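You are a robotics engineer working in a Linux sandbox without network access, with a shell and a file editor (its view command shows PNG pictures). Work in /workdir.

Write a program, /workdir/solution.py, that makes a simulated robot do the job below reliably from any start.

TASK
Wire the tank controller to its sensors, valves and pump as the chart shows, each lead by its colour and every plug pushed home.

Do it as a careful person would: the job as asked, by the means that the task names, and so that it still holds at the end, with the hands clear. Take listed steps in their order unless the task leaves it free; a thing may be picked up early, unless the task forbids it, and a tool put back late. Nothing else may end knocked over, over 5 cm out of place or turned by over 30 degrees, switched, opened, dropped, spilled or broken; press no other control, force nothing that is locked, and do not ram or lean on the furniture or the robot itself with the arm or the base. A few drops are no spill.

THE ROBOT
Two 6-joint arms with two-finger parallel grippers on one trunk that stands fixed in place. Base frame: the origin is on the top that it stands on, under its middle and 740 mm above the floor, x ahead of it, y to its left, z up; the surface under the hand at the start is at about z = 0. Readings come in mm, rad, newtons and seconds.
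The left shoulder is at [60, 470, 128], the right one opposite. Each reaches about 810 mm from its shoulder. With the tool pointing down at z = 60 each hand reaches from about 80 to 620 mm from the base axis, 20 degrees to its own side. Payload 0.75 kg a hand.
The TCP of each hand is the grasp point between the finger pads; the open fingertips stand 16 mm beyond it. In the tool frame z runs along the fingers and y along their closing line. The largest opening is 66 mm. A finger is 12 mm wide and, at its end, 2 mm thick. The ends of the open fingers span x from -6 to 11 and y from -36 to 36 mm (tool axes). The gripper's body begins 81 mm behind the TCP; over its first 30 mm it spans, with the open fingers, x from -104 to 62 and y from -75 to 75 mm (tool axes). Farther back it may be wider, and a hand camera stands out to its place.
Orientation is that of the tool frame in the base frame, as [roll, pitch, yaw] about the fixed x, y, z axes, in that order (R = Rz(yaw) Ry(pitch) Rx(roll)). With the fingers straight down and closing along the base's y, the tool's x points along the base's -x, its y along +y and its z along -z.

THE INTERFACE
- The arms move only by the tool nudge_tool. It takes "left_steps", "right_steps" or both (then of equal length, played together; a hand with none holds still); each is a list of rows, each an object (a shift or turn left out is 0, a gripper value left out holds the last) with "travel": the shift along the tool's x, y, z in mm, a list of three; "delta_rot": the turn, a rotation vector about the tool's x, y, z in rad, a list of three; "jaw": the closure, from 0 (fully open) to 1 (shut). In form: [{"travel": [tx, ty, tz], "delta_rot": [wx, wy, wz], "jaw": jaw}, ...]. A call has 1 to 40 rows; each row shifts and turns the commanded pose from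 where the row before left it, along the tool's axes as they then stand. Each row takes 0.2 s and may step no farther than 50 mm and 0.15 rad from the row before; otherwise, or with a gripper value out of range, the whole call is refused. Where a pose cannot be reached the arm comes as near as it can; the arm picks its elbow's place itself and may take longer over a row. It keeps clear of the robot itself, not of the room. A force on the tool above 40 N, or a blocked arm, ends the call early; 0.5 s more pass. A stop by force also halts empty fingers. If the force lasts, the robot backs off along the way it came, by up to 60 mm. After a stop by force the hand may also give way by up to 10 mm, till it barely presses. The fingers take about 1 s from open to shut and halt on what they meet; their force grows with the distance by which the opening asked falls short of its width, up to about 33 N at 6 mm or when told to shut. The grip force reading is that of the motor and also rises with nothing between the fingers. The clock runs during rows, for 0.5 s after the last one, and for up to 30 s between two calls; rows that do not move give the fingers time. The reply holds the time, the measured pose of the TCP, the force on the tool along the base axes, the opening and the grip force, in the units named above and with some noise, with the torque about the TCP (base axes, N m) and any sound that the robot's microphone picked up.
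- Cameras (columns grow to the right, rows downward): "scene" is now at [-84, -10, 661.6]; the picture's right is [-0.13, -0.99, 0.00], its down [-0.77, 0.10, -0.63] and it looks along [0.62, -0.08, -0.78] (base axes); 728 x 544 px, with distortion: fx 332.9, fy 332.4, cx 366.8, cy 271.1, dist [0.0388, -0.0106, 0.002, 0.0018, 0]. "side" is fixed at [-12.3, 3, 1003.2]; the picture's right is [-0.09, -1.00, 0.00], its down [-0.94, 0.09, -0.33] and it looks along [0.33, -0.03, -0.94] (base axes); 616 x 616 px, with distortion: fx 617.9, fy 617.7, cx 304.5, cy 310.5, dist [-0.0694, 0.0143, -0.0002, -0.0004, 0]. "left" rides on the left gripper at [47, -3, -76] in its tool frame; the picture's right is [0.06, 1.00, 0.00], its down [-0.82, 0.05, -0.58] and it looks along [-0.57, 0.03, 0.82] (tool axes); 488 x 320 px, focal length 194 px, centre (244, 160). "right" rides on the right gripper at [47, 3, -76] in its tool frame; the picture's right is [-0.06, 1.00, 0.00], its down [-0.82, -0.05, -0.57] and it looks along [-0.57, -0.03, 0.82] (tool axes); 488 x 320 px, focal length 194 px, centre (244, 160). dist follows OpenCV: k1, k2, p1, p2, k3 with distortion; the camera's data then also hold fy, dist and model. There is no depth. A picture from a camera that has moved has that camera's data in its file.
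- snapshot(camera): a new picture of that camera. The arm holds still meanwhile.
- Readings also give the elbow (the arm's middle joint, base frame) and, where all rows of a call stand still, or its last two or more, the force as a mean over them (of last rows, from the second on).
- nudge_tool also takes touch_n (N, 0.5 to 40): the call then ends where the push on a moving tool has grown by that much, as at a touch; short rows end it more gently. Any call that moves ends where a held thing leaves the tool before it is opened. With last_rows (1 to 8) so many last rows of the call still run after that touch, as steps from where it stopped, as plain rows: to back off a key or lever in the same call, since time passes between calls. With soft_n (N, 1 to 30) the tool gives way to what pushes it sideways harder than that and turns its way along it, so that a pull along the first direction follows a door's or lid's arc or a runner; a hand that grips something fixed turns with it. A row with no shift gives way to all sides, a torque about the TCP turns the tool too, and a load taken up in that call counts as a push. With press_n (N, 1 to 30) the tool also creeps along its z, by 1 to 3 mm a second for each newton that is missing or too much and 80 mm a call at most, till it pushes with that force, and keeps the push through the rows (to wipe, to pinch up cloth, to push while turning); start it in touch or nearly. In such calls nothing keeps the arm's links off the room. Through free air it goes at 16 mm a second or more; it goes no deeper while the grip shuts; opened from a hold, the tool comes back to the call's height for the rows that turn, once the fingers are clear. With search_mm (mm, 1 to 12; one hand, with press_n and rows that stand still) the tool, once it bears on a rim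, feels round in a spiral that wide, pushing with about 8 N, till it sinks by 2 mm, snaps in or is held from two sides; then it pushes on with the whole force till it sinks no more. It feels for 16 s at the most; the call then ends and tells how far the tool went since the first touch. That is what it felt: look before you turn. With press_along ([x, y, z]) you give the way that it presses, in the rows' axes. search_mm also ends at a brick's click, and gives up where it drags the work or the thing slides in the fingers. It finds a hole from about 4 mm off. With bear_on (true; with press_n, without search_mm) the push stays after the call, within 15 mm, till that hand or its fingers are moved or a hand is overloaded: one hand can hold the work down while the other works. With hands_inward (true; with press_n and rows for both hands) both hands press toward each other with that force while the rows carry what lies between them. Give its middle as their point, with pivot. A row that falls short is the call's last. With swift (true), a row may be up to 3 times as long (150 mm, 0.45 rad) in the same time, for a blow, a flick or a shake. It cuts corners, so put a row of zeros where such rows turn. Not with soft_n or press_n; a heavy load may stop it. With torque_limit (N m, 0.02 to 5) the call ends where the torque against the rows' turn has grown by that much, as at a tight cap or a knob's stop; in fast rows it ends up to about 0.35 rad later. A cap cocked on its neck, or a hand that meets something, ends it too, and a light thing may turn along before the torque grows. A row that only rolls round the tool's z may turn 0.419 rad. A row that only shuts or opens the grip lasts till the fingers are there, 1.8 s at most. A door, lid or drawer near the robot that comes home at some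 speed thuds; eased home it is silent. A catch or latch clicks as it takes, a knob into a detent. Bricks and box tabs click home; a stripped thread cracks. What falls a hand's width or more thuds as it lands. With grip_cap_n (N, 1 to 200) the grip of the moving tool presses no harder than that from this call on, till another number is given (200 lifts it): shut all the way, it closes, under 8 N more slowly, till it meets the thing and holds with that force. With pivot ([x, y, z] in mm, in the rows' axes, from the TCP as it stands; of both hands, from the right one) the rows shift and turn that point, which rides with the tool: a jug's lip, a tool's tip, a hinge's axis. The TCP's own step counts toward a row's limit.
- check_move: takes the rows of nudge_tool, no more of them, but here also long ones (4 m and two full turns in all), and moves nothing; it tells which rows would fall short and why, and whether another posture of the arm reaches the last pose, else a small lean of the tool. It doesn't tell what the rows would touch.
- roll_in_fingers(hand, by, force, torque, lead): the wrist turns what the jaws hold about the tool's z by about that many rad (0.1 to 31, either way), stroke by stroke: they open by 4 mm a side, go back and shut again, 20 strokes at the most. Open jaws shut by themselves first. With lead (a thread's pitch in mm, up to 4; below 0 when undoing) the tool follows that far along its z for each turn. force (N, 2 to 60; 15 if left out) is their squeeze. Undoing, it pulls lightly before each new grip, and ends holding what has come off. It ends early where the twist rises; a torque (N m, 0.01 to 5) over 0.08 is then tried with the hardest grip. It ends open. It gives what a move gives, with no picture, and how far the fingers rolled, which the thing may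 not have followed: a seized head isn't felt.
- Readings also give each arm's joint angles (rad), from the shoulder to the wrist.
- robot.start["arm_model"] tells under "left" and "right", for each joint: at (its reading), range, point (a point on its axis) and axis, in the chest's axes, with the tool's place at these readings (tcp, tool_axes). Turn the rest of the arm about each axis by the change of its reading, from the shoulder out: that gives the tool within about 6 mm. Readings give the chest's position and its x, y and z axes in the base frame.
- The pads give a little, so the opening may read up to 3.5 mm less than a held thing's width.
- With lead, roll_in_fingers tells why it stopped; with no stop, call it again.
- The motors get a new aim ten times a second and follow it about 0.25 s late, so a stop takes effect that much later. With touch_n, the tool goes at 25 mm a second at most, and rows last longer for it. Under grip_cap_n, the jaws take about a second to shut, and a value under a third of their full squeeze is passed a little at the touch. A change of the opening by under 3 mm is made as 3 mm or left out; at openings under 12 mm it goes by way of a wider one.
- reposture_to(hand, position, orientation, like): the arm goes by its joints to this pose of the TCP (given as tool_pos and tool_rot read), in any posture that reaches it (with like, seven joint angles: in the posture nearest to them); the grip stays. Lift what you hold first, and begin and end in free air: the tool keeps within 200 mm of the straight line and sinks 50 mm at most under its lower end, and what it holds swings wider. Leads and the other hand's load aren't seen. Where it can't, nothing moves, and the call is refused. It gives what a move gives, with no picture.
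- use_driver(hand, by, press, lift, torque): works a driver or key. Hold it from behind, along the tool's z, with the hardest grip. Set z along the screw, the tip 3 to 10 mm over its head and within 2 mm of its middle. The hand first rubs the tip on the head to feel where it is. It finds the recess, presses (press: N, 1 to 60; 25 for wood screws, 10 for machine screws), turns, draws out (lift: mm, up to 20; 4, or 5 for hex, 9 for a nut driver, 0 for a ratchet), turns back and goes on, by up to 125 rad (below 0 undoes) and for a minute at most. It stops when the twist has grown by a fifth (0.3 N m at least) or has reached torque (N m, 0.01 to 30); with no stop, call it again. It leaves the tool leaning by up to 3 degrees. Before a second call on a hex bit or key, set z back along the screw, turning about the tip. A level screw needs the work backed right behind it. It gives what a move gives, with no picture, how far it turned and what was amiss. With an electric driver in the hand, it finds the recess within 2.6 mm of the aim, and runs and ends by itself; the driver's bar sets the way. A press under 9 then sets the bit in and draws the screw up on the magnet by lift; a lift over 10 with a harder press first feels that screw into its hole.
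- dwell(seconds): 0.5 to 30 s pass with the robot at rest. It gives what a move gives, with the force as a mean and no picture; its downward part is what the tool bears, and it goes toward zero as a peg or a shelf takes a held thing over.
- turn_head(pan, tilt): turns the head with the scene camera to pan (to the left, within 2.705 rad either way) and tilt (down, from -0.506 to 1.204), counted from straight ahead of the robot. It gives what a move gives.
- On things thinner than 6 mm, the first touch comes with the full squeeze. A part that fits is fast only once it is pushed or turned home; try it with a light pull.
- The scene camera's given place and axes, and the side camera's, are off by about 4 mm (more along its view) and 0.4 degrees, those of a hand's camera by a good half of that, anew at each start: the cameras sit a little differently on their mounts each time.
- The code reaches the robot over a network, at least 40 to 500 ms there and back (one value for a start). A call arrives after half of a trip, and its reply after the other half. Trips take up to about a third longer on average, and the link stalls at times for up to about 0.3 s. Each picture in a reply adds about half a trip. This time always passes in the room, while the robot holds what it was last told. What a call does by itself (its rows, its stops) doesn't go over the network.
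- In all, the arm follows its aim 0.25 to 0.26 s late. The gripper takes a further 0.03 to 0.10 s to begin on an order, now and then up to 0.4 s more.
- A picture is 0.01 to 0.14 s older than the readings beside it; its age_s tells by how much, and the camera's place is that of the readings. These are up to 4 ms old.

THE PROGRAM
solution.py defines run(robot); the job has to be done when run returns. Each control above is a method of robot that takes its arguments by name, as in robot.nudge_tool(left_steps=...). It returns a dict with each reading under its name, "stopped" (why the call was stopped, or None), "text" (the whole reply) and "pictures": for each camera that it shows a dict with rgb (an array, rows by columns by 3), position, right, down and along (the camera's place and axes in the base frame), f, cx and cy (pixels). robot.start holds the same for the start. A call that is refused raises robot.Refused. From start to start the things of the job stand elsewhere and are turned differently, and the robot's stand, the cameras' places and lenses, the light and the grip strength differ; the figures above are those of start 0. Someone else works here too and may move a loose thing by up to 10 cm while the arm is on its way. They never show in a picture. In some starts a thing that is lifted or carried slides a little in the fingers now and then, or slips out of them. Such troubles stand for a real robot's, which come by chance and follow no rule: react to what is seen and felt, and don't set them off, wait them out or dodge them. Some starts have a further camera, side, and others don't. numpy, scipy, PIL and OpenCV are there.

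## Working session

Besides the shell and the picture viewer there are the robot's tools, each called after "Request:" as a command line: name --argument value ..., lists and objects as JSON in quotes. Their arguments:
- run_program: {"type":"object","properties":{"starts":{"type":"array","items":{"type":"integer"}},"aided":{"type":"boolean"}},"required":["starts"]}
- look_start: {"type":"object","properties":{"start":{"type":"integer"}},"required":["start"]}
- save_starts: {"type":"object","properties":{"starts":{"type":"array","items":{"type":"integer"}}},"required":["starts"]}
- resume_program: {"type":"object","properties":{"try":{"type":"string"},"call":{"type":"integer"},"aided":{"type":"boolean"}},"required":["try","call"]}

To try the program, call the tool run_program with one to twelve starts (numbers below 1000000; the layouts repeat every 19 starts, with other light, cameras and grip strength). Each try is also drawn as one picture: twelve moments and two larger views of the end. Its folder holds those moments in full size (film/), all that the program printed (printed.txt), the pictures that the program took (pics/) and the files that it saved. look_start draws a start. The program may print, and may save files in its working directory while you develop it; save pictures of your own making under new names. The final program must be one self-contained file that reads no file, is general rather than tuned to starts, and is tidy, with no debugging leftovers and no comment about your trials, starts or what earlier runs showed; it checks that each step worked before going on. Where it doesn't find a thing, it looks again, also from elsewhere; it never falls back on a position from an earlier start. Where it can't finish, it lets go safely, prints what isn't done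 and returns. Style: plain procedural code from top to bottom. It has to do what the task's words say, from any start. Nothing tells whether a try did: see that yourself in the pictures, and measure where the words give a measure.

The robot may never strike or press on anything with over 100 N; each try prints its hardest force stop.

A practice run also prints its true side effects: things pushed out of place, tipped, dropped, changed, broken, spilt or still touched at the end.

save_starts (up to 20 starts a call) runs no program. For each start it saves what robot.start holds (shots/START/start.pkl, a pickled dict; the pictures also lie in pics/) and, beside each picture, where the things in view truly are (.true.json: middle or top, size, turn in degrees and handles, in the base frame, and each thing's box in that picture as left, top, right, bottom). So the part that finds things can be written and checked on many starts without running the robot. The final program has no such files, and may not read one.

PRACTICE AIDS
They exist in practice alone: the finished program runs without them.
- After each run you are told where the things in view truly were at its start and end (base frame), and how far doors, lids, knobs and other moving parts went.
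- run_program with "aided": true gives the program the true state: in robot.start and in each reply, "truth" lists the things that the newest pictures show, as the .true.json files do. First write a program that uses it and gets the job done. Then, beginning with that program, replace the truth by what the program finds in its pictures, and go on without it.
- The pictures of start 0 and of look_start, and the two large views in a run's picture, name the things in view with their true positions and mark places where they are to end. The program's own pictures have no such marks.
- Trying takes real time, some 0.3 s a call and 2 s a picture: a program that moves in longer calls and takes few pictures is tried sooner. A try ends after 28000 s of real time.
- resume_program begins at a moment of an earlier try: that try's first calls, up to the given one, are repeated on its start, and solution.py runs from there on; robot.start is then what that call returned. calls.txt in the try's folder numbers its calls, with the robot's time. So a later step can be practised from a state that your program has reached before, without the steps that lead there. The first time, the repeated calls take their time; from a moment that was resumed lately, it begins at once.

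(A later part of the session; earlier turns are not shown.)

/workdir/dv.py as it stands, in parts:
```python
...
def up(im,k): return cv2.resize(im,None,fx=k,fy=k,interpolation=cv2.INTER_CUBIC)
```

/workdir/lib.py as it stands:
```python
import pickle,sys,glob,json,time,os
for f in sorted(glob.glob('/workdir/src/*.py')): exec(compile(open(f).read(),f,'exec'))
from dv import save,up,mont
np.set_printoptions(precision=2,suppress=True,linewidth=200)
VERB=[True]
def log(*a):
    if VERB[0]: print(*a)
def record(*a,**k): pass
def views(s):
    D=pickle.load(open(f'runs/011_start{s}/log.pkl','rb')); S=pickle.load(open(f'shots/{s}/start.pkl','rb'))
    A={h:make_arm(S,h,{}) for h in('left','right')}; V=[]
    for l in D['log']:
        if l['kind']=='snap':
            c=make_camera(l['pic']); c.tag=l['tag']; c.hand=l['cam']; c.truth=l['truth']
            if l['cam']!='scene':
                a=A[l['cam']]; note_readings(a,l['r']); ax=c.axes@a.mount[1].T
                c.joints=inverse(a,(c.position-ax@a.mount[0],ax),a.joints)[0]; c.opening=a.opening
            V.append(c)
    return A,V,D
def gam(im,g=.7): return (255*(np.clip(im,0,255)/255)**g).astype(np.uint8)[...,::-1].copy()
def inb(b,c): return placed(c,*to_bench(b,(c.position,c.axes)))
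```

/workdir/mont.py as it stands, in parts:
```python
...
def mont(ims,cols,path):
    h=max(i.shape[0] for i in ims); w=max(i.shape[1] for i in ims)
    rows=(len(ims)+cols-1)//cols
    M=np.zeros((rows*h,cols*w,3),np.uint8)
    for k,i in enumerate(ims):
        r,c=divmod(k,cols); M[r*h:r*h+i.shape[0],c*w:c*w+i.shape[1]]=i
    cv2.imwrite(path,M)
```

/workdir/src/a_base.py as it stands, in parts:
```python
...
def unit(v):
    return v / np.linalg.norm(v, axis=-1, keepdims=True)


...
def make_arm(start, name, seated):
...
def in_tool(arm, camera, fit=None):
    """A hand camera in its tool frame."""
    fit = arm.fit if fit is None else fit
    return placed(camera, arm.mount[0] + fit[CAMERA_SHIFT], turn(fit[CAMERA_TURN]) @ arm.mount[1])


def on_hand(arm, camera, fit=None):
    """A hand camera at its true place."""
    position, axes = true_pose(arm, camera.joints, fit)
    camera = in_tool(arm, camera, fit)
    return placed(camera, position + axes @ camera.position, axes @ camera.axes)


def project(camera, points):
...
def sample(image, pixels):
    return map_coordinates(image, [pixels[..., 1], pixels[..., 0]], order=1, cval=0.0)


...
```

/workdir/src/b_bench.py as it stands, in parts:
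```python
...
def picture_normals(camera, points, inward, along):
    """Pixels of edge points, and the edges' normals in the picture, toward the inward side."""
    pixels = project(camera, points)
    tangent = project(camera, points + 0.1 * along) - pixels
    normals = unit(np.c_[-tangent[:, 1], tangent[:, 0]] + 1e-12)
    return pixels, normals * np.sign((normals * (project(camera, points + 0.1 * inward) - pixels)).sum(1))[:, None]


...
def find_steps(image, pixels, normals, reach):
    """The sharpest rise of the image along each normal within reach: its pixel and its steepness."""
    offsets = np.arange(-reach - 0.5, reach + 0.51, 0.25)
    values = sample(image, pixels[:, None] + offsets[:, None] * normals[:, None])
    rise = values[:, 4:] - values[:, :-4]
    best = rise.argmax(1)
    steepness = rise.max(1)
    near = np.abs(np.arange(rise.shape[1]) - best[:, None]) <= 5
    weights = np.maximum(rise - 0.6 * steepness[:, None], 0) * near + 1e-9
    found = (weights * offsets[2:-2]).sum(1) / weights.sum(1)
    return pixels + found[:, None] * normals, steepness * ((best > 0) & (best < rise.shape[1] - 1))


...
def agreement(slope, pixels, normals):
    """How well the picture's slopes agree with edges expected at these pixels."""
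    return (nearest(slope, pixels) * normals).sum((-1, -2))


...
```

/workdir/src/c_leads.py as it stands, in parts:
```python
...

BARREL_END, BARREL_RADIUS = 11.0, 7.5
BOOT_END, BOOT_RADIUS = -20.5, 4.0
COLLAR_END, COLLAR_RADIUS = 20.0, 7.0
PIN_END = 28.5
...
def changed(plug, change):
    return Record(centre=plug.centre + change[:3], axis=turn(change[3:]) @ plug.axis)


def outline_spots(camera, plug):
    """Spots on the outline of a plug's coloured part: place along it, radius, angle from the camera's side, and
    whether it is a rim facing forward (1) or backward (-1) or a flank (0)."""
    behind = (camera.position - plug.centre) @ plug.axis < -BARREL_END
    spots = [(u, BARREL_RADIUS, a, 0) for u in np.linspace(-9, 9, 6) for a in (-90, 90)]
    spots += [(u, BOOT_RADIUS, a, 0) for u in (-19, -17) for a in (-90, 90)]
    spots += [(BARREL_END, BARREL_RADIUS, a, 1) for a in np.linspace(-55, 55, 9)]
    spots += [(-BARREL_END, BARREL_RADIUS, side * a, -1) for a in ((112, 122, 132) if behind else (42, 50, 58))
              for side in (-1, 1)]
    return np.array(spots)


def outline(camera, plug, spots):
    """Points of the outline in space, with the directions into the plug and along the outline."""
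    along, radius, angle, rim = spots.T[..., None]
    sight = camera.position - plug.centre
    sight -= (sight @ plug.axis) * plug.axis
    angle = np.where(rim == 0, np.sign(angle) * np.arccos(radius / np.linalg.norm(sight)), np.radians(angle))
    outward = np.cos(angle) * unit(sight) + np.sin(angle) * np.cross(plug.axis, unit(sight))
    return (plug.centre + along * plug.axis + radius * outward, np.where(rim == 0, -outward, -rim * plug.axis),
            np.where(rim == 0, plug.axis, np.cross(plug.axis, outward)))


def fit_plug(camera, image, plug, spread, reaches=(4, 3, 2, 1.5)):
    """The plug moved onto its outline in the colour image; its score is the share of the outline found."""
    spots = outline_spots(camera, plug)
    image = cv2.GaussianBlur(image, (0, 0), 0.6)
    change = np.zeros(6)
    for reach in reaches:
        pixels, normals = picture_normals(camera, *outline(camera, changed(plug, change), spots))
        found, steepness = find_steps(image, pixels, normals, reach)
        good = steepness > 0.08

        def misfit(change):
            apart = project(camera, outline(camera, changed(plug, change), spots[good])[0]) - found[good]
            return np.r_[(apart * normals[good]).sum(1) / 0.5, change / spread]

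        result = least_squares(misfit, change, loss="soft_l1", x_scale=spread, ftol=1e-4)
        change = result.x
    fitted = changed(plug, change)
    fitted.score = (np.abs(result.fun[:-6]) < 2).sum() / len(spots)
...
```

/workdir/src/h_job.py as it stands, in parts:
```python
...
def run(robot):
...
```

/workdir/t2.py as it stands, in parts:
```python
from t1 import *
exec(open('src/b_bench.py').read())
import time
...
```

```bash
cd /workdir; cut -c1-190 runs/015_start0/log.txt | head -150
```

```text
   5.5 bench [414. -18.   0.] [ 320.  200. -197. -299. -397.]
  11.6    TEXT ["left joints allow a turn about the tool's z of: [4.363, -1.745]"]
  11.6 view left 376 0.96 [-6.2 -0.  -0.1  0.1 -0.  -0. ]
  15.0    TEXT ["left joints allow a turn about the tool's z of: [3.491, -2.443]"]
  15.0 view left 232 1.0 [ 0.1 -0.2 -0.1  0.  -0.   0. ]
  19.1    TEXT ["left joints allow a turn about the tool's z of: [4.538, -1.396]"]
  19.1 view left 265 1.0 [-0.  -0.   0.1 -0.  -0.  -0. ]
  22.3    TEXT ["left joints allow a turn about the tool's z of: [4.014, -1.92]"]
  22.3 view left 156 1.0 [-1.  -0.5 -0.7  0.  -0.   0. ]
  24.7    TEXT ["left joints allow a turn about the tool's z of: [4.189, -1.745]"]
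  24.7 view left 224 1.0 [-0.5 -0.2 -0.6  0.  -0.  -0. ]
  27.5    TEXT ["left joints allow a turn about the tool's z of: [4.014, -1.92]"]
  27.5 view left 217 1.0 [-1.1 -0.5 -0.2  0.  -0.   0. ]
  30.4    TEXT ["left joints allow a turn about the tool's z of: [3.84, -2.094]"]
  30.4 view left 104 1.0 [-1.1 -1.2 -0.3  0.  -0.   0. ]
  30.4 fit left [ 1.   0.2 -0.2 -2.6  0.9 -1.8] [ 0.6 -0.  -1.4] [ 415.8  -19.    -0.   320.   200.  -200.  -299.  -397. ]
  34.0    TEXT ["left joints allow a turn about the tool's z of: [2.967, -2.967]"]
  39.8    TEXT ["right joints allow a turn about the tool's z of: [1.571, -4.363]"]
  39.8 view right 351 0.98 [-1.8  4.6  0.   0.  -0.  -0. ]
  43.3    TEXT ["right joints allow a turn about the tool's z of: [2.618, -3.491]"]
  43.3 view right 230 1.0 [-3.1  1.1 -1.7 -0.  -0.  -0. ]
  47.4    TEXT ["right joints allow a turn about the tool's z of: [1.396, -4.538]"]
  47.4 view right 272 1.0 [ 0.1 -0.6 -0.1 -0.  -0.   0. ]
  50.4    TEXT ["right joints allow a turn about the tool's z of: [1.92, -4.014]"]
  50.4 view right 158 1.0 [-0.3  0.2 -0.3 -0.  -0.   0. ]
  52.8    TEXT ["right joints allow a turn about the tool's z of: [1.92, -4.014]"]
  52.8 view right 229 1.0 [-0.  -0.  -0.7 -0.  -0.   0. ]
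  55.7    TEXT ["right joints allow a turn about the tool's z of: [2.094, -3.84]"]
  55.7 view right 232 0.94 [-0.4 -1.3 -1.5  0.  -0.   0. ]
  58.5    TEXT ["right joints allow a turn about the tool's z of: [2.269, -3.665]"]
  58.5 view right 156 1.0 [-0.9  0.  -0.8 -0.  -0.   0. ]
  61.4    TEXT ["right joints allow a turn about the tool's z of: [2.793, -3.142]"]
  61.4 view right 108 1.0 [-1.   0.2 -0.6 -0.  -0.   0. ]
  61.4 fit right [ 0.7 -0.1  0.4 -1.2  0.1  3.7] [-1.4  1.9 -0. ] [ 414.6  -19.2    0.   320.   200.  -200.  -300.3 -400.4]
  64.6    TEXT ["right joints allow a turn about the tool's z of: [2.967, -2.967]"]
  65.7 chart [1 2 0 3 4] [2 0 3 1 4] 
 [[0.3 0.3 0.9 0.5 0.3]
 [0.8 0.6 0.2 0.3 0.3]
 [0.4 0.3 0.6 0.9 0.4]
 [0.5 0.8 0.3 0.3 0.3]
 [0.3 0.4 0.2 0.4 0.8]]
  65.7 connect white 9 [(array([-44., 302.,   8.]), 87, np.float64(0.85)), (array([ -26., -182.,    8.]), -75, np.float64(0.85))]
  65.7   grasp {'lean': 0.26, 'roll': 0.3, 'along': 0.0, 'opening': 21.0, 'floor': 0.0, 'flip': 0.0, 'cost': 3.8}
  73.1    TEXT ["right joints allow a turn about the tool's z of: [0.524, -5.411]"]
  73.1   seen white [ -18.2 -195.7  -18.7] -78.8 rough 0.81 fit 0.68 tilt -0.8
  73.1 TROUBLE the white plug cannot be taken where it lies
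  78.6    TEXT ["right joints allow a turn about the tool's z of: [3.142, -2.967]"]
  79.7 connect white 9 [(array([ -26., -182.,    8.]), -75, np.float64(0.84)), (array([-44., 302.,   8.]), 87, np.float64(0.84))]
  79.7   grasp {'lean': 0.26, 'roll': 0.3, 'along': 0.0, 'opening': 21.0, 'floor': 0.0, 'flip': 0.0, 'cost': 3.8}
  84.9    TEXT ["right joints allow a turn about the tool's z of: [0.524, -5.411]"]
  84.9   seen white [ -26.7 -187.8    7.8] -77.5 rough 0.83 fit 0.68 tilt 0.4
  84.9   grasp {'lean': 0.26, 'roll': 0.3, 'along': 0.0, 'opening': 28.0, 'floor': 0.0, 'flip': 0.0, 'cost': 3.0}
  87.2    TEXT ["right joints allow a turn about the tool's z of: [0.524, -5.411]"]
  87.2   seen white [ -27.4 -182.8    6.6] -74.1 rough 0.60 fit 0.74 tilt -12.6
  87.2   grasp {'lean': 0.17, 'roll': 0.3, 'along': 0.0, 'opening': 21.0, 'floor': 0.0, 'flip': 0.0, 'cost': 4.8}
  89.4    TEXT ["right joints allow a turn about the tool's z of: [0.698, -5.411]"]
  89.4   settle [-0.9 -0.4 -0.9]
  91.1    TEXT ["right joints allow a turn about the tool's z of: [0.698, -5.411]"]
  91.1   down [-1.8 -1.5 -0.7]
  92.5    TEXT ["right joints allow a turn about the tool's z of: [0.698, -5.411]"]
  93.8    TEXT ["right joints allow a turn about the tool's z of: [0.698, -5.411]"]
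  93.8   holding 13.6 [ 3.5  0.  13.8] 22.0
  98.0    TEXT ["right joints allow a turn about the tool's z of: [2.793, -3.316]"]
  99.7    TEXT ["right joints allow a turn about the tool's z of: [2.793, -3.316]"]
  99.7   in hand [ 3.2 -0.2 14.1] lean 20.3 yaw -0.3 score 0.23
  99.7   socket [-1.2 -0.   0.4] 38 1.0
 101.7    TEXT ["right joints allow a turn about the tool's z of: [2.793, -3.142]"]
 103.4    TEXT ["right joints allow a turn about the tool's z of: [2.793, -3.142]"]
 103.4   settle [-1.1  0.9 -0.5]
 104.4    TEXT ["right joints allow a turn about the tool's z of: [2.793, -3.142]"]
 104.4   settle [-0.6  1.  -1.8]
 105.5    TEXT ["right joints allow a turn about the tool's z of: [2.793, -3.142]"]
 105.5   settle [ 0.9 -0.4  0.7]
 106.6    TEXT ["right joints allow a turn about the tool's z of: [2.793, -3.142]"]
 106.6   settle [-1.  -1.3 -0.1]
 107.6    TEXT ["right joints allow a turn about the tool's z of: [2.793, -3.142]"]
 107.6   settle [-1.4 -0.2 -1. ]
 108.7    TEXT ["right joints allow a turn about the tool's z of: [2.793, -3.142]"]
 108.7   settle [ 0.5  0.2 -0.5]
 110.1    TEXT ["right joints allow a turn about the tool's z of: [2.793, -3.142]"]
 110.1     entry [ 0.6 -1.5 -1. ]
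 111.6    TEXT ["right joints allow a turn about the tool's z of: [2.793, -3.142]"]
 111.6   press [4, 8, 12] [-20.6  -1.8   2.3] []
 111.6     12N [ 4.2 -2.1 -0.5]
 113.7    TEXT ["right joints allow a turn about the tool's z of: [2.793, -3.142]"]
 113.7   press [16, 19, 22, 25, 28, 28] [-32.1  -1.3  -6.1] []
 113.7     push [ 6.1 -2.4 -3.6]
 115.5    TEXT ["right joints allow a turn about the tool's z of: [2.793, -3.142]"]
 115.5   press [10, 20, 27, 34, 34] [-38.6  -1.1  -6.9] []
 115.5     push [ 7.4 -2.1 -3.7]
 117.5    TEXT ["right joints allow a turn about the tool's z of: [2.793, -3.142]", 'stops so far: 1, the hardest at 40 N', 'stopped in row 5 (right hand): the force on the tool passed its l
 117.5 STOPPED stopped in row 5 (right hand): the force on the tool passed its limit at 40 N (the readings are from after the stop); the commanded pose is now the measured one
 117.5   press [10, 20, 29, 38, 38] [ 1.6 -0.2 -0.3] []
 117.5     push [ 7.5 -2.4 -3.9]
 118.6    TEXT ["right joints allow a turn about the tool's z of: [2.793, -3.142]", 'stops so far: 1, the hardest at 40 N']
 118.6     relaxed [ 7.5 -2.5 -3.7]
 118.6   MISS
 120.0    TEXT ["right joints allow a turn about the tool's z of: [2.793, -3.316]", 'stops so far: 1, the hardest at 40 N']
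 120.0   in hand [ 5.7 -0.3 14.3] lean 18.7 yaw -0.3 score 0.26
 120.0   socket [-1.1  0.3  0.7] 33 0.87
 122.0    TEXT ["right joints allow a turn about the tool's z of: [2.793, -3.142]", 'stops so far: 1, the hardest at 40 N']
 123.5    TEXT ["right joints allow a turn about the tool's z of: [2.793, -3.142]", 'stops so far: 1, the hardest at 40 N']
 123.5   settle [2.2 0.1 3.6]
 124.6    TEXT ["right joints allow a turn about the tool's z of: [2.793, -3.142]", 'stops so far: 1, the hardest at 40 N']
 124.6   settle [ 0.7 -1.2  1.3]
 125.7    TEXT ["right joints allow a turn about the tool's z of: [2.793, -3.142]", 'stops so far: 1, the hardest at 40 N']
 125.7   settle [0.2 0.4 0.7]
 126.8    TEXT ["right joints allow a turn about the tool's z of: [2.793, -3.142]", 'stops so far: 1, the hardest at 40 N']
 126.8   settle [0.2 0.2 0.6]
 128.2    TEXT ["right joints allow a turn about the tool's z of: [2.793, -3.142]", 'stops so far: 1, the hardest at 40 N']
 128.2     entry [3.3 0.3 2.6]
 129.7    TEXT ["right joints allow a turn about the tool's z of: [2.793, -3.142]", 'stops so far: 1, the hardest at 40 N']
 129.7   press [4, 8, 12] [-22.1  -1.    2.1] []
 129.7     12N [5.6 0.8 1.9]
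 131.8    TEXT ["right joints allow a turn about the tool's z of: [2.793, -3.142]", 'stops so far: 1, the hardest at 40 N']
 131.8   press [16, 19, 22, 25, 28, 28] [-35.8  -1.   -4.6] []
 131.8     push [ 7.   0.7 -1.2]
 133.6    TEXT ["right joints allow a turn about the tool's z of: [2.793, -3.142]", 'stops so far: 1, the hardest at 40 N']
 133.6   press [10, 20, 27, 34, 34] [-32.7  -0.1  -1.2] []
 133.6     push [16.   0.6  4.7]
 135.4    TEXT ["right joints allow a turn about the tool's z of: [2.793, -3.142]", 'stops so far: 1, the hardest at 40 N']
 135.4   press [10, 20, 29, 38, 38] [-33.6   0.7  -2.7] []
 135.4     push [16.2  0.5  4.8]
 136.5    TEXT ["right joints allow a turn about the tool's z of: [2.793, -3.142]", 'stops so far: 1, the hardest at 40 N']
 136.5     relaxed [16.3  0.5  4.7]
 136.5   MISS
 138.2    TEXT ["right joints allow a turn about the tool's z of: [2.793, -3.142]", 'stops so far: 1, the hardest at 40 N']
 138.2   in hand [ 6.8 -0.2 17.2] lean 17.4 yaw -0.0 score 0.39
 138.2   socket [-1.2  0.4  0.6] 35 0.92
 140.2    TEXT ["right joints allow a turn about the tool's z of: [2.793, -3.142]", 'stops so far: 1, the hardest at 40 N']
 141.7    TEXT ["right joints allow a turn about the tool's z of: [2.793, -3.142]", 'stops so far: 1, the hardest at 40 N']
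 141.7   settle [0.8 0.2 0.4]
 142.9    TEXT ["right joints allow a turn about the tool's z of: [2.793, -3.142]", 'stops so far: 1, the hardest at 40 N']
 142.9     entry [3.7 0.1 0.4]
 144.4    TEXT ["right joints allow a turn about the tool's z of: [2.793, -3.142]", 'stops so far: 1, the hardest at 40 N']
 144.4   press [4, 8, 12] [-8.3 -0.7  0.7] []
 144.4     12N [16.4 -0.8  8.8]
 146.5    TEXT ["right joints allow a turn about the tool's z of: [2.793, -3.142]", 'stops so far: 1, the hardest at 40 N']
 146.5   press [16, 19, 22, 25, 28, 28] [-28.3  -1.6   3.6] []
 146.5     push [16.5 -0.7  8. ]
 148.4    TEXT ["right joints allow a turn about the tool's z of: [2.793, -3.142]", 'stops so far: 1, the hardest at 40 N']
 148.4   press [10, 20, 27, 34, 34] [-32.   -1.3   0.3] []
 148.4     push [16.9 -0.7  7.1]
 150.2    TEXT ["right joints allow a turn about the tool's z of: [2.793, -3.142]", 'stops so far: 1, the hardest at 40 N']
 150.2   press [10, 20, 29, 38, 38] [-29.8  -1.6  -2.7] []
 150.2     push [17.1 -0.7  7. ]
 151.3    TEXT ["right joints allow a turn about the tool's z of: [2.793, -3.142]", 'stops so far: 1, the hardest at 40 N']
 151.3     relaxed [17.3  0.6  7.3]
 151.3   MISS
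 152.9    TEXT ["right joints allow a turn about the tool's z of: [2.793, -3.142]", 'stops so far: 1, the hardest at 40 N']
```

```bash
cd /workdir; ls -l --time-style=full-iso runs/015_start*/rec.pkl runs/015_start*/solution.py | cut -c25-; grep -h TEXT runs/015_start*/log.txt | sed 's/^ *[0-9.]* *TEXT//' | python3 -c "
import sys,re,ast,collections
C=collections.Counter()
for l in sys.stdin:
    for x in ast.literal_eval(l.strip()): C[re.sub(r'-?[0-9.]+','#',x)]+=1
for k,v in C.most_common(): print(v,k[:230])"; grep -v -e TEXT -e view -e settle runs/015_start16/log.txt | sed -n 10,75p | cut -c1-170
```

```text
  30184590 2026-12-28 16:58:44.091068625 +0000 runs/015_start0/rec.pkl
     60898 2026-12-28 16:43:54.985138466 +0000 runs/015_start0/solution.py
 197066922 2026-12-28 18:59:11.611373469 +0000 runs/015_start14/rec.pkl
     60898 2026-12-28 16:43:55.325921499 +0000 runs/015_start14/solution.py
 182457509 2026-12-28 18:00:28.611224875 +0000 runs/015_start16/rec.pkl
     60898 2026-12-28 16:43:55.568340123 +0000 runs/015_start16/solution.py
2868 stops so far: #, the hardest at # N
1713 right joints allow a turn about the tool's z of: [#, #]
1473 left joints allow a turn about the tool's z of: [#, #]
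41 stopped in row # (left hand): the arm was blocked (hand on something outside); the commanded pose is now the measured one
36 stopped in row # (right hand): the arm was blocked (hand on something outside); the commanded pose is now the measured one
33 stopped in row # (left hand): the force on the tool passed its limit at # N (the readings are from after the stop); the commanded pose is now the measured one
24 stopped in row # (right hand): the force on the tool passed its limit at # N (the readings are from after the stop); the commanded pose is now the measured one
24 stopped in row # (right hand): the arm was blocked; the commanded pose is now the measured one
11 stopped in row # (left hand): the arm was blocked; the commanded pose is now the measured one
4 heard: snap
  54.1 connect yellow 6 [(array([-155., -350.,    8.]), -84, np.float64(0.87)), (array([-41., 109.,   8.]), 51, np.float64(0.81))]
  54.1   grasp {'lean': 0.26, 'roll': -0.15, 'along': 0.0, 'opening': 28.0, 'floor': 0.0, 'flip': 0.0, 'cost': 1.0}
  59.3   seen yellow [-39.4 106.7   2.3] 53.2 rough 1.00 fit 0.84 tilt -0.1
  59.3 TROUBLE the yellow plug cannot be taken where it lies
  64.2 connect yellow 6 [(array([-155., -350.,    8.]), -84, np.float64(0.87)), (array([-41., 109.,   8.]), 51, np.float64(0.82))]
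  64.2   grasp {'lean': 0.26, 'roll': -0.15, 'along': 0.0, 'opening': 28.0, 'floor': 0.0, 'flip': 0.0, 'cost': 1.0}
  68.0   seen yellow [-39.  107.3   1.2] 53.5 rough 0.99 fit 0.81 tilt -0.4
  68.0 TROUBLE the yellow plug cannot be taken where it lies
  72.8 connect yellow 6 [(array([-155., -350.,    8.]), -84, np.float64(0.86)), (array([-41., 109.,   8.]), 51, np.float64(0.82))]
  72.8   grasp {'lean': 0.26, 'roll': -0.15, 'along': 0.0, 'opening': 28.0, 'floor': 0.0, 'flip': 0.0, 'cost': 1.0}
  76.7   seen yellow [-38.5 107.8   0.3] 53.7 rough 0.99 fit 0.97 tilt -0.4
  76.7 TROUBLE the yellow plug cannot be taken where it lies
  81.5 connect yellow 6 [(array([-155., -351.,    8.]), -84, np.float64(0.86)), (array([-41., 109.,   8.]), 51, np.float64(0.81))]
  81.5   grasp {'lean': 0.26, 'roll': -0.15, 'along': 0.0, 'opening': 28.0, 'floor': 0.0, 'flip': 0.0, 'cost': 1.0}
  85.4   seen yellow [-38.7 107.4   0.6] 53.5 rough 1.00 fit 0.97 tilt -0.4
  85.4 TROUBLE the yellow plug cannot be taken where it lies
  90.4 connect yellow 6 [(array([-155., -351.,    8.]), -84, np.float64(0.86)), (array([-41., 109.,   8.]), 51, np.float64(0.81))]
  90.4   grasp {'lean': 0.26, 'roll': -0.15, 'along': 0.0, 'opening': 28.0, 'floor': 0.0, 'flip': 0.0, 'cost': 1.0}
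  94.3   seen yellow [-39.4 106.9   1.9] 53.4 rough 1.00 fit 0.81 tilt -0.3
  94.3 TROUBLE the yellow plug cannot be taken where it lies
  99.2 connect yellow 6 [(array([-155., -351.,    8.]), -84, np.float64(0.86)), (array([-41., 109.,   8.]), 51, np.float64(0.81))]
  99.2   grasp {'lean': 0.26, 'roll': -0.15, 'along': 0.0, 'opening': 28.0, 'floor': 0.0, 'flip': 0.0, 'cost': 1.0}
 103.1   seen yellow [-40.6 105.6   5.3] 53.1 rough 1.00 fit 0.81 tilt -0.2
 103.1   grasp {'lean': 0.26, 'roll': -0.15, 'along': 0.0, 'opening': 21.0, 'floor': 0.0, 'flip': 0.0, 'cost': 1.8}
 104.7   seen yellow [-40.1 106.8   7.5] 52.5 rough 1.00 fit 0.71 tilt -0.5
 104.7   grasp {'lean': 0.26, 'roll': -0.15, 'along': 0.0, 'opening': 28.0, 'floor': 0.0, 'flip': 0.0, 'cost': 1.0}
 107.5   down [-0.3 -0.2  3. ]
 109.8   holding 13.3 [ 2.9  0.  15.3] 15.3
 114.4   in hand [ 3.9 -1.1 10.8] lean 37.4 yaw -0.1 score 0.74
 114.4   socket [-0. -0.  0.] 37 1.0
 118.5     entry [ 0.4 -1.  -0.1]
 119.7   press [4, 8, 12] [-17.1   4.4   1.7] []
 119.7     12N [ 1.6 -1.  -2.4]
 120.5     relaxed [ 1.7 -1.3 -2.6]
 120.5   MISS
 121.7   in hand [ 3.8 -1.  10.9] lean 37.2 yaw 0.0 score 0.61
 121.7   socket [1.5 0.2 0.4] 24 0.63
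 125.7     entry [ 0.4  0.6 -0.3]
 127.0   press [4, 8, 12] [-18.6   4.1   1.6] []
 127.0     12N [ 0.9 -0.1 -2.3]
 127.7     relaxed [ 1.2 -0.3 -2.8]
 127.7   MISS
 128.9   in hand [ 4.  -0.3 11.6] lean 32.8 yaw 0.7 score 0.61
 128.9   socket [3.4 0.6 0. ] 18 0.56
 133.2     entry [ 0.1  0.  -0.5]
 134.4   press [4, 8, 12] [-17.1   4.5   1.8] []
 134.4     12N [ 2.7  0.6 -1.5]
 136.2   press [16, 19, 22, 25, 28, 28] [-21.5   1.6  -2.5] []
 136.2     push [15.   3.7  1.1]
 137.7   press [10, 20, 27, 34, 34] [-24.4  -2.4  -5.4] []
 137.7     push [15.4  3.8  1.1]
 139.4   press [10, 20, 29, 38, 38] [-22.6  -1.5  -6.4] []
 139.4     push [16.8  4.6  1.7]
 140.2     relaxed [18.6  5.8  2.3]
 140.2   MISS
 141.6   in hand [ 5.3 -1.4 11.4] lean 31.2 yaw 0.5 score 0.39
 141.6   socket [10.2  0.7 -1.3] 22 0.58
 145.5     entry [ 1.4 -0.5 -1. ]
 146.7   press [4, 8, 12] [-2.4  2.8  0.6] []
 146.7     12N [16.5  4.9  5.3]
 148.4   press [16, 19, 22, 25, 28, 28] [-21.5   1.8   0. ] []
 148.4     push [18.9  5.1  5.1]
 150.0   press [10, 20, 27, 34, 34] [-29.    5.5   3.5] []
 150.0     push [18.9  5.1  5.1]
 151.6   press [10, 20, 29, 38, 38] [-34.6   4.9   4.9] []
 151.6     push [19.   5.1  5.2]
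```

```bash
cd /workdir; cat >> lib.py <<'E'
def load(run):
    D=pickle.load(open(f'/workdir/runs/{run}/rec.pkl','rb')); A={h:make_arm(D['start'],h,{}) for h in('left','right')}
    return A,D['rec']
def crop(im,p,r=50,k=3):
    im=cv2.copyMakeBorder(im,r,r,r,r,cv2.BORDER_CONSTANT); x,y=np.round(p).astype(int); x=np.clip(x,0,im.shape[1]-2*r-1); y=np.clip(y,0,im.shape[0]-2*r-1)
    return up(im[y:y+2*r,x:x+2*r],k), (lambda q:((np.asarray(q)-[x-r,y-r]+.5)*k-.5))
def dots(im,P,col=(255,0,255)):
    for p in P: cv2.circle(im,tuple(np.round(p).astype(int)),1,col,-1)
def txt(im,t,y=12): cv2.putText(im,t,(2,y),0,.42,(0,255,255),1)
E
cat > t8.py <<'E'
exec(open('lib.py').read())
ims=[]
for run in('015_start0','015_start16','015_start14'):
    A,R=load(run); seen=set()
    for r in R:
        if r['kind']=='hold' and r['colour'] not in seen:
            seen.add(r['colour']); a=A[r['arm']]; a.fit=r['fit']; c=in_tool(a,r['camera']); h=r['holding']
            im,f=crop(gam(c.rgb),project(c,h.centre)-[0,10],45,3); dots(im,f(project(c,outline(c,h,outline_spots(c,h))[0]))); im=im[::-1,::-1].copy(); txt(im,run[4:]+' %d'%r['t']); ims.append(im)
mont(ims,6,'v/a.png')
E
python3 t8.py
```

```text
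(no output)
```

View /workdir/v/a.png

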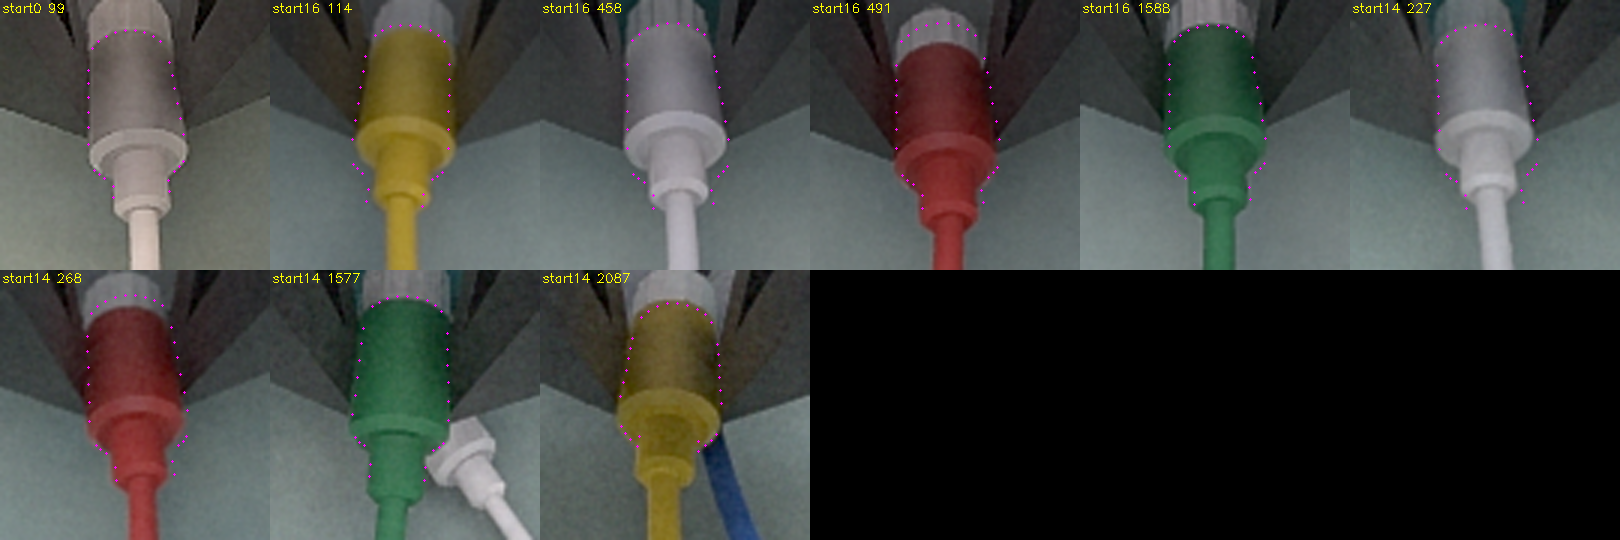

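```bash
cd /workdir; cat > t8.py <<'E'
exec(open('lib.py').read())
ims=[]; KEEP=[]
for run in('015_start0','015_start16','015_start14'):
    A,R=load(run); seen=set()
    KEEP.append((run,A,[r for r in R if r['kind'] in('hold','plug','home','grasp','fit','view')]))
    pickle.dump([r for r in R if r['kind']=='move'],open(f'runs/{run}/moves.pkl','wb'))
    for r in R:
        if r['kind']=='plug' and r['colour'] not in seen and r['camera'].opening<40 and r['found']:
            seen.add(r['colour']); a=A[r['arm']]; a.fit=r['fit']; c=on_hand(a,r['camera']); h=r['found'][0]
            im,f=crop(gam(c.rgb),project(c,h.centre),45,3); im=im[::-1,::-1].copy(); txt(im,run[4:]+' %d'%r['t']); ims.append(im)
mont(ims,6,'v/a.png')
E
python3 t8.py; for s in 0 16 14; do grep -B4 -A3 "press.*snap\|TEXT.*snap" runs/015_start$s/log.txt | grep -v "TEXT.*\]\"\]$" | sed 's/"[a-z]* joints allow[^"]*", //; s/.stops so far[^N]*N.//' | grep -v 'TEXT \[\]' | cut -c1-110; echo; done | head -40; python3 - <<'E'
exec(open('/workdir/lib.py').read())
A,R=load('015_start0')
for r in R:
    if r['kind'] in('hold','home'): print(r['t'],r['kind'],r['socket'],[(t['centre'],t['tilt'],t['yaw']) for t in r['truth'] if t['name']=='white plug'])
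E
```

```text
 318.4     12N [6.7 0.1 0.2]
 320.5   press [16, 19, 22, 25, 28, 28] [-29.1   0.2  -4.5] []
 320.5     push [11.1  0.3  1. ]
 322.3    TEXT ['heard: snap', ]
 322.3   press [10, 20, 27, 34, 34] [-34.6  -0.8  -4. ] ['heard: snap']
 322.3     push [12.4  0.3  1.5]
 323.4     relaxed [12.5  0.4  1.4]
--
 375.0   settle [-8.6  0.5 -3.9]
 376.0   settle [-8.6  0.5 -3.9]
 379.1    TEXT ['heard: snap', ]
 379.1     entry [-8.1  0.3 -3.9]
 380.6   press [4, 8, 12] [-32.5 -17.4   5.4] []

 462.2     entry [-0.7 -0.8 -0.1]
 463.4   press [4, 8, 12] [-11.6  -2.5  -0.6] []
 463.4     12N [ 2.5 -1.3 -0.3]
 465.0    TEXT ['heard: snap', , 'stopped in row 6 (right hand): the arm was blocked; the commanded pose is no
 465.0 STOPPED stopped in row 6 (right hand): the arm was blocked; the commanded pose is now the measured one
 465.0   press [16, 19, 22, 25, 28, 28] [ 0.  -1.7 -1.6] ['heard: snap']
 465.0     push [ 8.2 -0.9 -0.2]
 465.8     relaxed [ 8.3 -1.1 -0.2]

 231.1   settle [ 0.  -0.6 -0.2]
 232.6     entry [-1.5 -0.6  0.3]
 234.0    TEXT ['heard: snap']
 234.0   press [4, 8, 12] [-15.1  -5.7  -2.6] ['heard: snap']
 234.0     12N [ 6.  -2.9  0.6]
 235.1     relaxed [ 6.2 -2.6  0.7]

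99.7 hold 9 [([370.0, 0.0, 8.0], 90, -14.0), ([371.0, -421.0, 42.0], 102, 133.0)]
120.0 hold 9 [([369.0, 0.0, 8.0], 90, -15.0), ([369.0, -419.0, 48.0], 112, 148.0)]
138.2 hold 9 [([370.0, -2.0, 8.0], 90, -16.0), ([369.0, -419.0, 46.0], 151, 155.0)]
152.9 hold 9 [([369.0, -2.0, 8.0], 90, -16.0), ([366.0, -421.0, 49.0], 155, 155.0)]
202.8 hold 9 [([378.0, -3.0, 8.0], 90, 166.0), ([370.0, -420.0, 39.0], 101, 91.0)]
225.0 hold 9 [([377.0, -2.0, 8.0], 90, 167.0), ([357.0, -421.0, 39.0], 116, 90.0)]
247.7 hold 9 [([377.0, -1.0, 8.0], 90, 167.0), ([357.0, -422.0, 40.0], 120, 90.0)]
265.0 hold 9 [([377.0, 0.0, 8.0], 90, 167.0), ([358.0, -420.0, 40.0], 124, 90.0)]
309.6 hold 9 [([387.0, 15.0, 8.0], 90, 164.0), ([369.0, -421.0, 39.0], 90, 89.0)]
323.4 home 9 [([388.0, 15.0, 8.0], 90, 164.0), ([405.0, -420.0, 42.0], 85, 89.0)]
365.3 hold 4 [([375.0, -111.0, 39.0], 90, 90.0), ([405.0, -420.0, 41.0], 87, 90.0)]
382.9 hold 4 [([405.0, -113.0, 41.0], 88, 92.0), ([405.0, -420.0, 41.0], 88, 90.0)]
399.1 hold 4 [([405.0, -113.0, 41.0], 86, 91.0), ([405.0, -420.0, 41.0], 88, 90.0)]
414.9 hold 4 [([405.0, -113.0, 41.0], 86, 89.0), ([405.0, -420.0, 41.0], 89, 90.0)]
```

View /workdir/v/a.png

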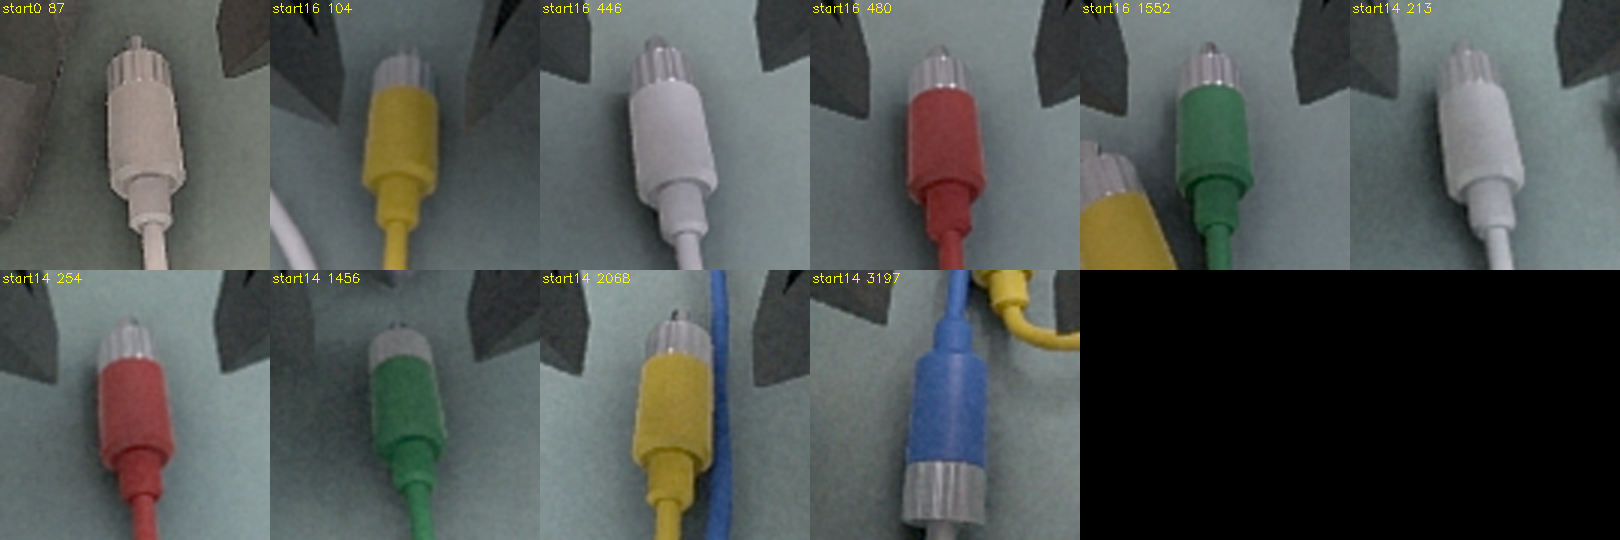

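```bash
cd /workdir; python3 - <<'E'
p='src/b_bench.py'; s=open(p).read()
s=s.replace('''    """The sharpest rise of the image along each normal within reach: its pixel and its steepness."""
    offsets = np.arange(-reach - 0.5, reach + 0.51, 0.25)
    values = sample(image, pixels[:, None] + offsets[:, None] * normals[:, None])
    rise = values[:, 4:] - values[:, :-4]
''','''    """The sharpest rise of a grey image, or change of a colour image, along each normal: its pixel and steepness."""
    offsets = np.arange(-reach - 0.5, reach + 0.51, 0.25)
    probes = pixels[:, None] + offsets[:, None] * normals[:, None]
    values = np.array([sample(channel, probes) for channel in cv2.split(image)])
    rise = values[..., 4:] - values[..., :-4]
    rise = rise[0] if len(rise) == 1 else np.linalg.norm(rise, axis=0)
''')
open(p,'w').write(s)
p='src/c_leads.py'; s=open(p).read()
s=s[:s.index("def outline_spots")]+'''def outline_spots(camera, plug):
    """Spots on a plug's visible edges: place along it, radius, angle from the camera's side, and 1 for a rim."""
    spots = []
    for start, end, radius, count in ((BOOT_END, -BARREL_END - 3, BOOT_RADIUS, 3), (-BARREL_END, BARREL_END, BARREL_RADIUS, 7),
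                                      (BARREL_END, COLLAR_END, COLLAR_RADIUS, 3)):
        spots += product(np.linspace(start + 1.5, end - 1.5, count), [radius], (-90, 90), [0])
    near, far = np.linspace(-60, 60, 9), (-135, -120, -105, 105, 120, 135)
    sight = unit(camera.position - plug.centre) @ plug.axis
    spots += product([BARREL_END], [BARREL_RADIUS], near, [1])
    spots += product([COLLAR_END], [COLLAR_RADIUS], near, [1])
    spots += product([-BARREL_END], [BARREL_RADIUS], near, [1])
    spots += product([BOOT_END], [BOOT_RADIUS], near[::2], [1])
    if sight < -0.35:
        spots += product([-BARREL_END], [BARREL_RADIUS], far, [1])
        spots += product([BOOT_END], [BOOT_RADIUS], (-130, -110, 110, 130), [1])
    return np.array(spots)


def outline(camera, plug, spots):
    """Points of the edges in space, with the directions across and along them."""
    along, radius, angle, rim = spots.T[..., None]
    sight = camera.position - plug.centre
    sight -= (sight @ plug.axis) * plug.axis
    angle = np.where(rim, np.radians(angle), np.sign(angle) * np.arccos(radius / np.linalg.norm(sight)))
    outward = np.cos(angle) * unit(sight) + np.sin(angle) * np.cross(plug.axis, unit(sight))
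    return (plug.centre + along * plug.axis + radius * outward, np.where(rim, plug.axis, outward),
            np.where(rim, np.cross(plug.axis, outward), plug.axis))


def tones(camera):
    return cv2.GaussianBlur(np.sqrt(camera.rgb / np.float32(np.percentile(camera.rgb, 95))), (0, 0), 0.6)


def search_plug(camera, plug, shifts, turns):
    """Of all these shifts and turns of a plug, the one whose edges fit the picture best, and how well."""
    image = cv2.GaussianBlur(tones(camera), (0, 0), 0.6)
    slope = np.stack([cv2.Sobel(image, -1, 1, 0), cv2.Sobel(image, -1, 0, 1)], -1)
    products = np.stack([(slope[..., i] * slope[..., j]).sum(2) for i, j in ((0, 0), (0, 1), (1, 1))], -1)
    total = products[..., :1] + products[..., 2:]
    grain = np.dstack([products[..., 0] - products[..., 2], 2 * products[..., 1]]) / (total + 0.04)
    spots = outline_spots(camera, plug)
    best = Record(score=-np.inf)
    for spin in turns:
        points, across, along = outline(camera, changed(plug, np.r_[0, 0, 0, spin]), spots)
        x, y = picture_normals(camera, points, across, along)[1].T
        scores = agreement(grain, project(camera, points + shifts[:, None]), np.c_[x * x - y * y, 2 * x * y]) / len(spots)
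        if scores.max() > best.score:
            best = Record(**vars(changed(plug, np.r_[shifts[scores.argmax()], spin])), score=scores.max())
    return best


def fit_plug(camera, plug, expected, spread):
    """The plug moved onto its edges in the picture, within spread of the expected one; scored by the share found."""
    spots, image = outline_spots(camera, plug), tones(camera)
    change = np.r_[plug.centre - expected.centre, np.cross(expected.axis, plug.axis)]
    for reach in (2, 1.5, 1.25):
        pixels, normals = picture_normals(camera, *outline(camera, changed(expected, change), spots))
        found, steepness = find_steps(image, pixels, normals, reach)
        weights = np.clip(steepness / 0.04 - 0.25, 0, 1) / 0.35

        def misfit(change):
            apart = project(camera, outline(camera, changed(expected, change), spots)[0]) - found
            return np.r_[(apart * normals).sum(1) * weights, change / spread]

        result = least_squares(misfit, change, loss="soft_l1", x_scale=spread, ftol=1e-4)
        change = result.x
    fitted = changed(expected, change)
    fitted.score = np.mean((weights > 0.5) & (np.abs(result.fun[:-6]) < 0.7 * weights))
    fitted.dbg = spots, found, normals, weights  #DBG
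    return fitted
'''
open(p,'w').write(s)
E
cat > t9.py <<'E'
exec(open('lib.py').read())
if not os.path.exists('keep15.pkl'):
    K=[]
    for run in('015_start0','015_start16','015_start14'):
        A,R=load(run); last=None
        P=[r for r in R if r['kind']=='plug' and r['found']]; P=[r for r in P if r['camera'].opening<40][:14]+[r for r in P if r['camera'].opening>40][::12][:8]
        for r in P+[r for r in R if r['kind'] in('hold','home')][:45]: K.append((run,A[r['arm']],r))
    pickle.dump(K,open('keep15.pkl','wb'))
K=pickle.load(open('keep15.pkl','rb'))
V=[]
for run,a,r in K:
    if r['kind']=='plug' and r['camera'].opening<40:
        a.fit=r['fit']; c=on_hand(a,r['camera']); h=r['found'][0]; h.centre[2]=7.5
        sh=np.mgrid[-4:4.1:.5,-4:4.1:.5,0:1].reshape(3,-1).T
        p=search_plug(c,h,sh,[Z*t for t in np.radians(np.arange(-10,11,2))]); V.append([run,r,c,p])
names=['BARREL_END','BARREL_RADIUS','BOOT_END','BOOT_RADIUS','COLLAR_END','COLLAR_RADIUS']
for it in range(3):
    rows=[]
    for v in V:
        run,r,c,p=v; f=fit_plug(c,p,p,np.array([3,3,.01,.001,.001,.2])); f.s0=getattr(p,'s0',p.score); v[3]=f
    good=[v for v in V if v[3].score>.6]
    def res(x):
        globals().update(dict(zip(names,x[:6]))); o=[]
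        for k,(run,r,c,f) in enumerate(good):
            d=x[6+3*k:9+3*k]; sp,found,n,w=f.dbg
            o.append(((project(c,outline(c,changed(f,np.array([d[0],d[1],0,0,0,d[2]/20])),outline_spots(c,f))[0])-found)*n).sum(1)*w)
        return np.concatenate(o)
    x=least_squares(res,np.r_[[globals()[n] for n in names],np.zeros(3*len(good))],loss='soft_l1',max_nfev=6).x; res(x)
    print(len(good),len(V),x[:6])
print(np.array([(v[3].s0,v[3].score) for v in V]).T)
ims=[]
for run,r,c,f in V[::2][:18]:
    im,g=crop(gam(c.rgb),project(c,f.centre),45,3); dots(im,g(project(c,outline(c,f,outline_spots(c,f))[0]))); im=im[::-1,::-1].copy(); txt(im,'%.2f %.2f'%(f.s0,f.score)); ims.append(im)
mont(ims,6,'v/a.png')
print([round(fit_plug(c,f,f,np.array([9,9,9,.001,.001,.2])).centre[2],1).item() for run,r,c,f in good])
E
python3 t9.py
```

```text
25 32 [ 10.84   7.46 -20.14   3.95  19.95   7.33]
29 32 [ 10.81   7.43 -19.98   3.92  19.91   7.39]
28 32 [ 10.82   7.4  -19.83   3.9   19.91   7.4 ]
[[0.53 0.58 0.59 0.47 0.52 0.54 0.44 0.51 0.56 0.53 0.56 0.57 0.59 0.54 0.52 0.5  0.43 0.42 0.44 0.45 0.59 0.51 0.53 0.51 0.53 0.54 0.48 0.54 0.57 0.58 0.54 0.56]
 [0.69 0.71 0.78 0.74 0.66 0.59 0.69 0.72 0.71 0.68 0.69 0.72 0.76 0.74 0.59 0.72 0.54 0.54 0.75 0.65 0.71 0.69 0.71 0.68 0.74 0.68 0.63 0.71 0.74 0.74 0.69 0.69]]
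[8.1, 7.4, 7.6, 6.9, 7.2, 7.6, 7.6, 7.5, 8.3, 7.7, 7.8, 7.1, 7.3, 4.8, 7.9, 4.8, 6.9, 6.5, 7.1, 6.5, 6.1, 7.6, 5.0, 7.8, 8.1, 8.3, 7.3, 7.1]
```

View /workdir/v/a.png

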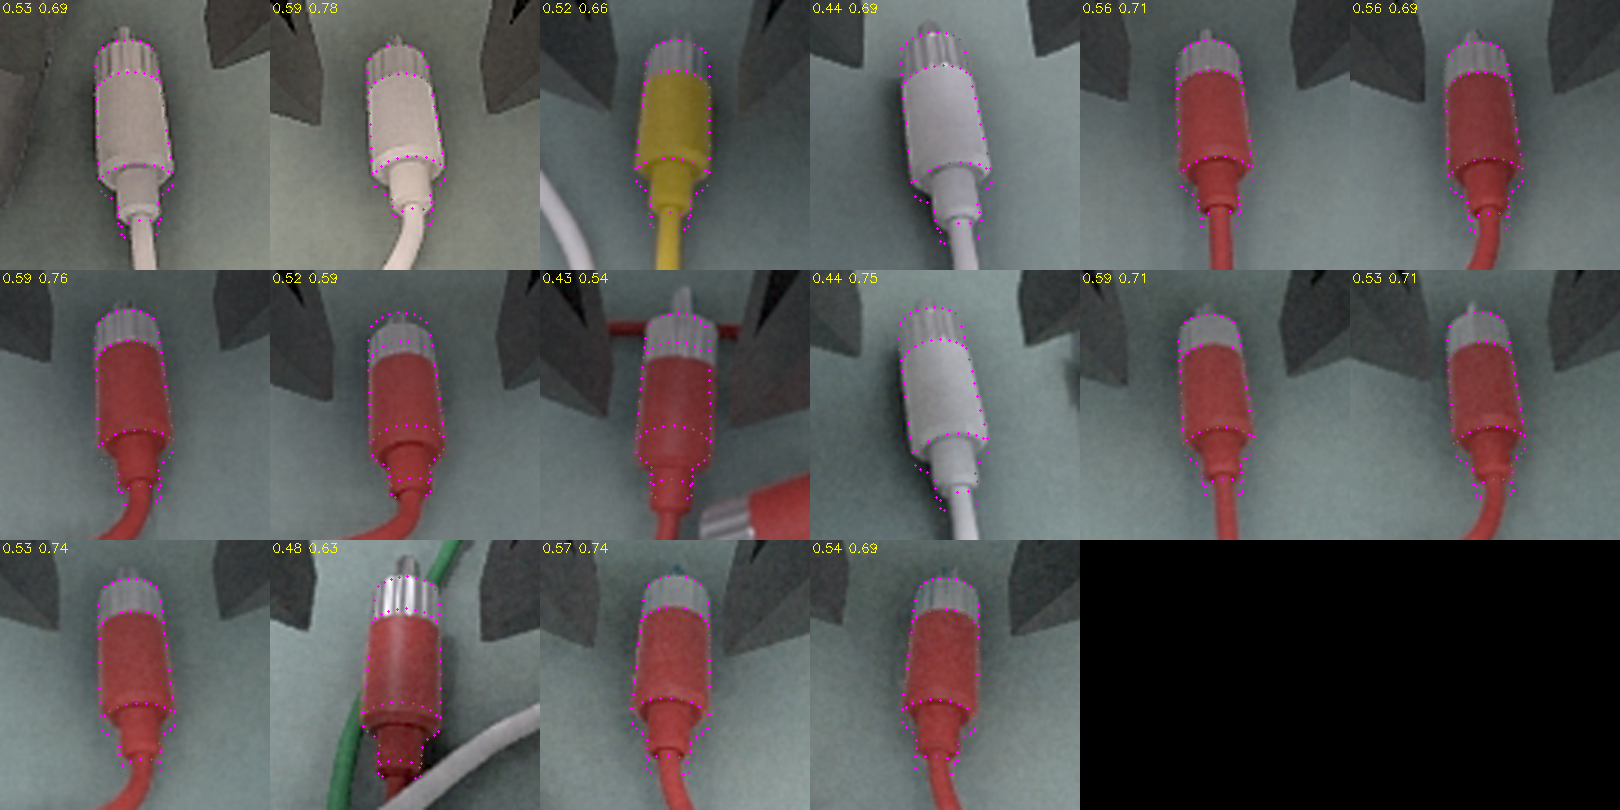

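```bash
cd /workdir; sed -i 's/^BARREL_END, BARREL_RADIUS = .*/BARREL_END, BARREL_RADIUS = 9.7, 7.45/; s/^BOOT_END, BOOT_RADIUS = .*/BOOT_END, BOOT_RADIUS = -19.0, 4.0/; s/^COLLAR_END, COLLAR_RADIUS = .*/COLLAR_END, COLLAR_RADIUS = 18.8, 7.2/' src/c_leads.py; sed -i 's/for it in range(3)/for it in range(4)/; s/V\[::2\]\[:18\]/V[::3][:12]/' t9.py; python3 t9.py
```

```text
32 32 [  9.44   7.48 -18.88   3.96  18.59   7.37]
30 32 [  9.37   7.47 -18.52   3.94  18.54   7.4 ]
29 32 [  9.36   7.46 -18.06   3.98  18.53   7.4 ]
30 32 [  9.36   7.47 -17.9    4.01  18.53   7.41]
[[0.71 0.76 0.79 0.62 0.66 0.66 0.55 0.64 0.71 0.73 0.66 0.7  0.71 0.71 0.68 0.66 0.46 0.49 0.54 0.59 0.68 0.66 0.68 0.7  0.7  0.71 0.48 0.64 0.71 0.69 0.7  0.72]
 [0.82 0.9  0.91 0.85 0.84 0.66 0.72 0.87 0.93 0.87 0.85 0.9  0.9  0.88 0.85 0.84 0.57 0.6  0.76 0.79 0.9  0.88 0.96 0.84 0.93 0.87 0.57 0.88 0.88 0.88 0.9  0.93]]
[8.3, 8.6, 8.3, 8.6, 7.8, 9.2, 9.0, 7.4, 7.6, 7.8, 7.0, 7.2, 7.1, 7.1, 7.4, 5.4, 10.4, 9.0, 5.9, 6.6, 6.7, 6.9, 6.6, 6.8, 7.0, 7.1, 7.1, 7.1, 7.4, 7.0]
```

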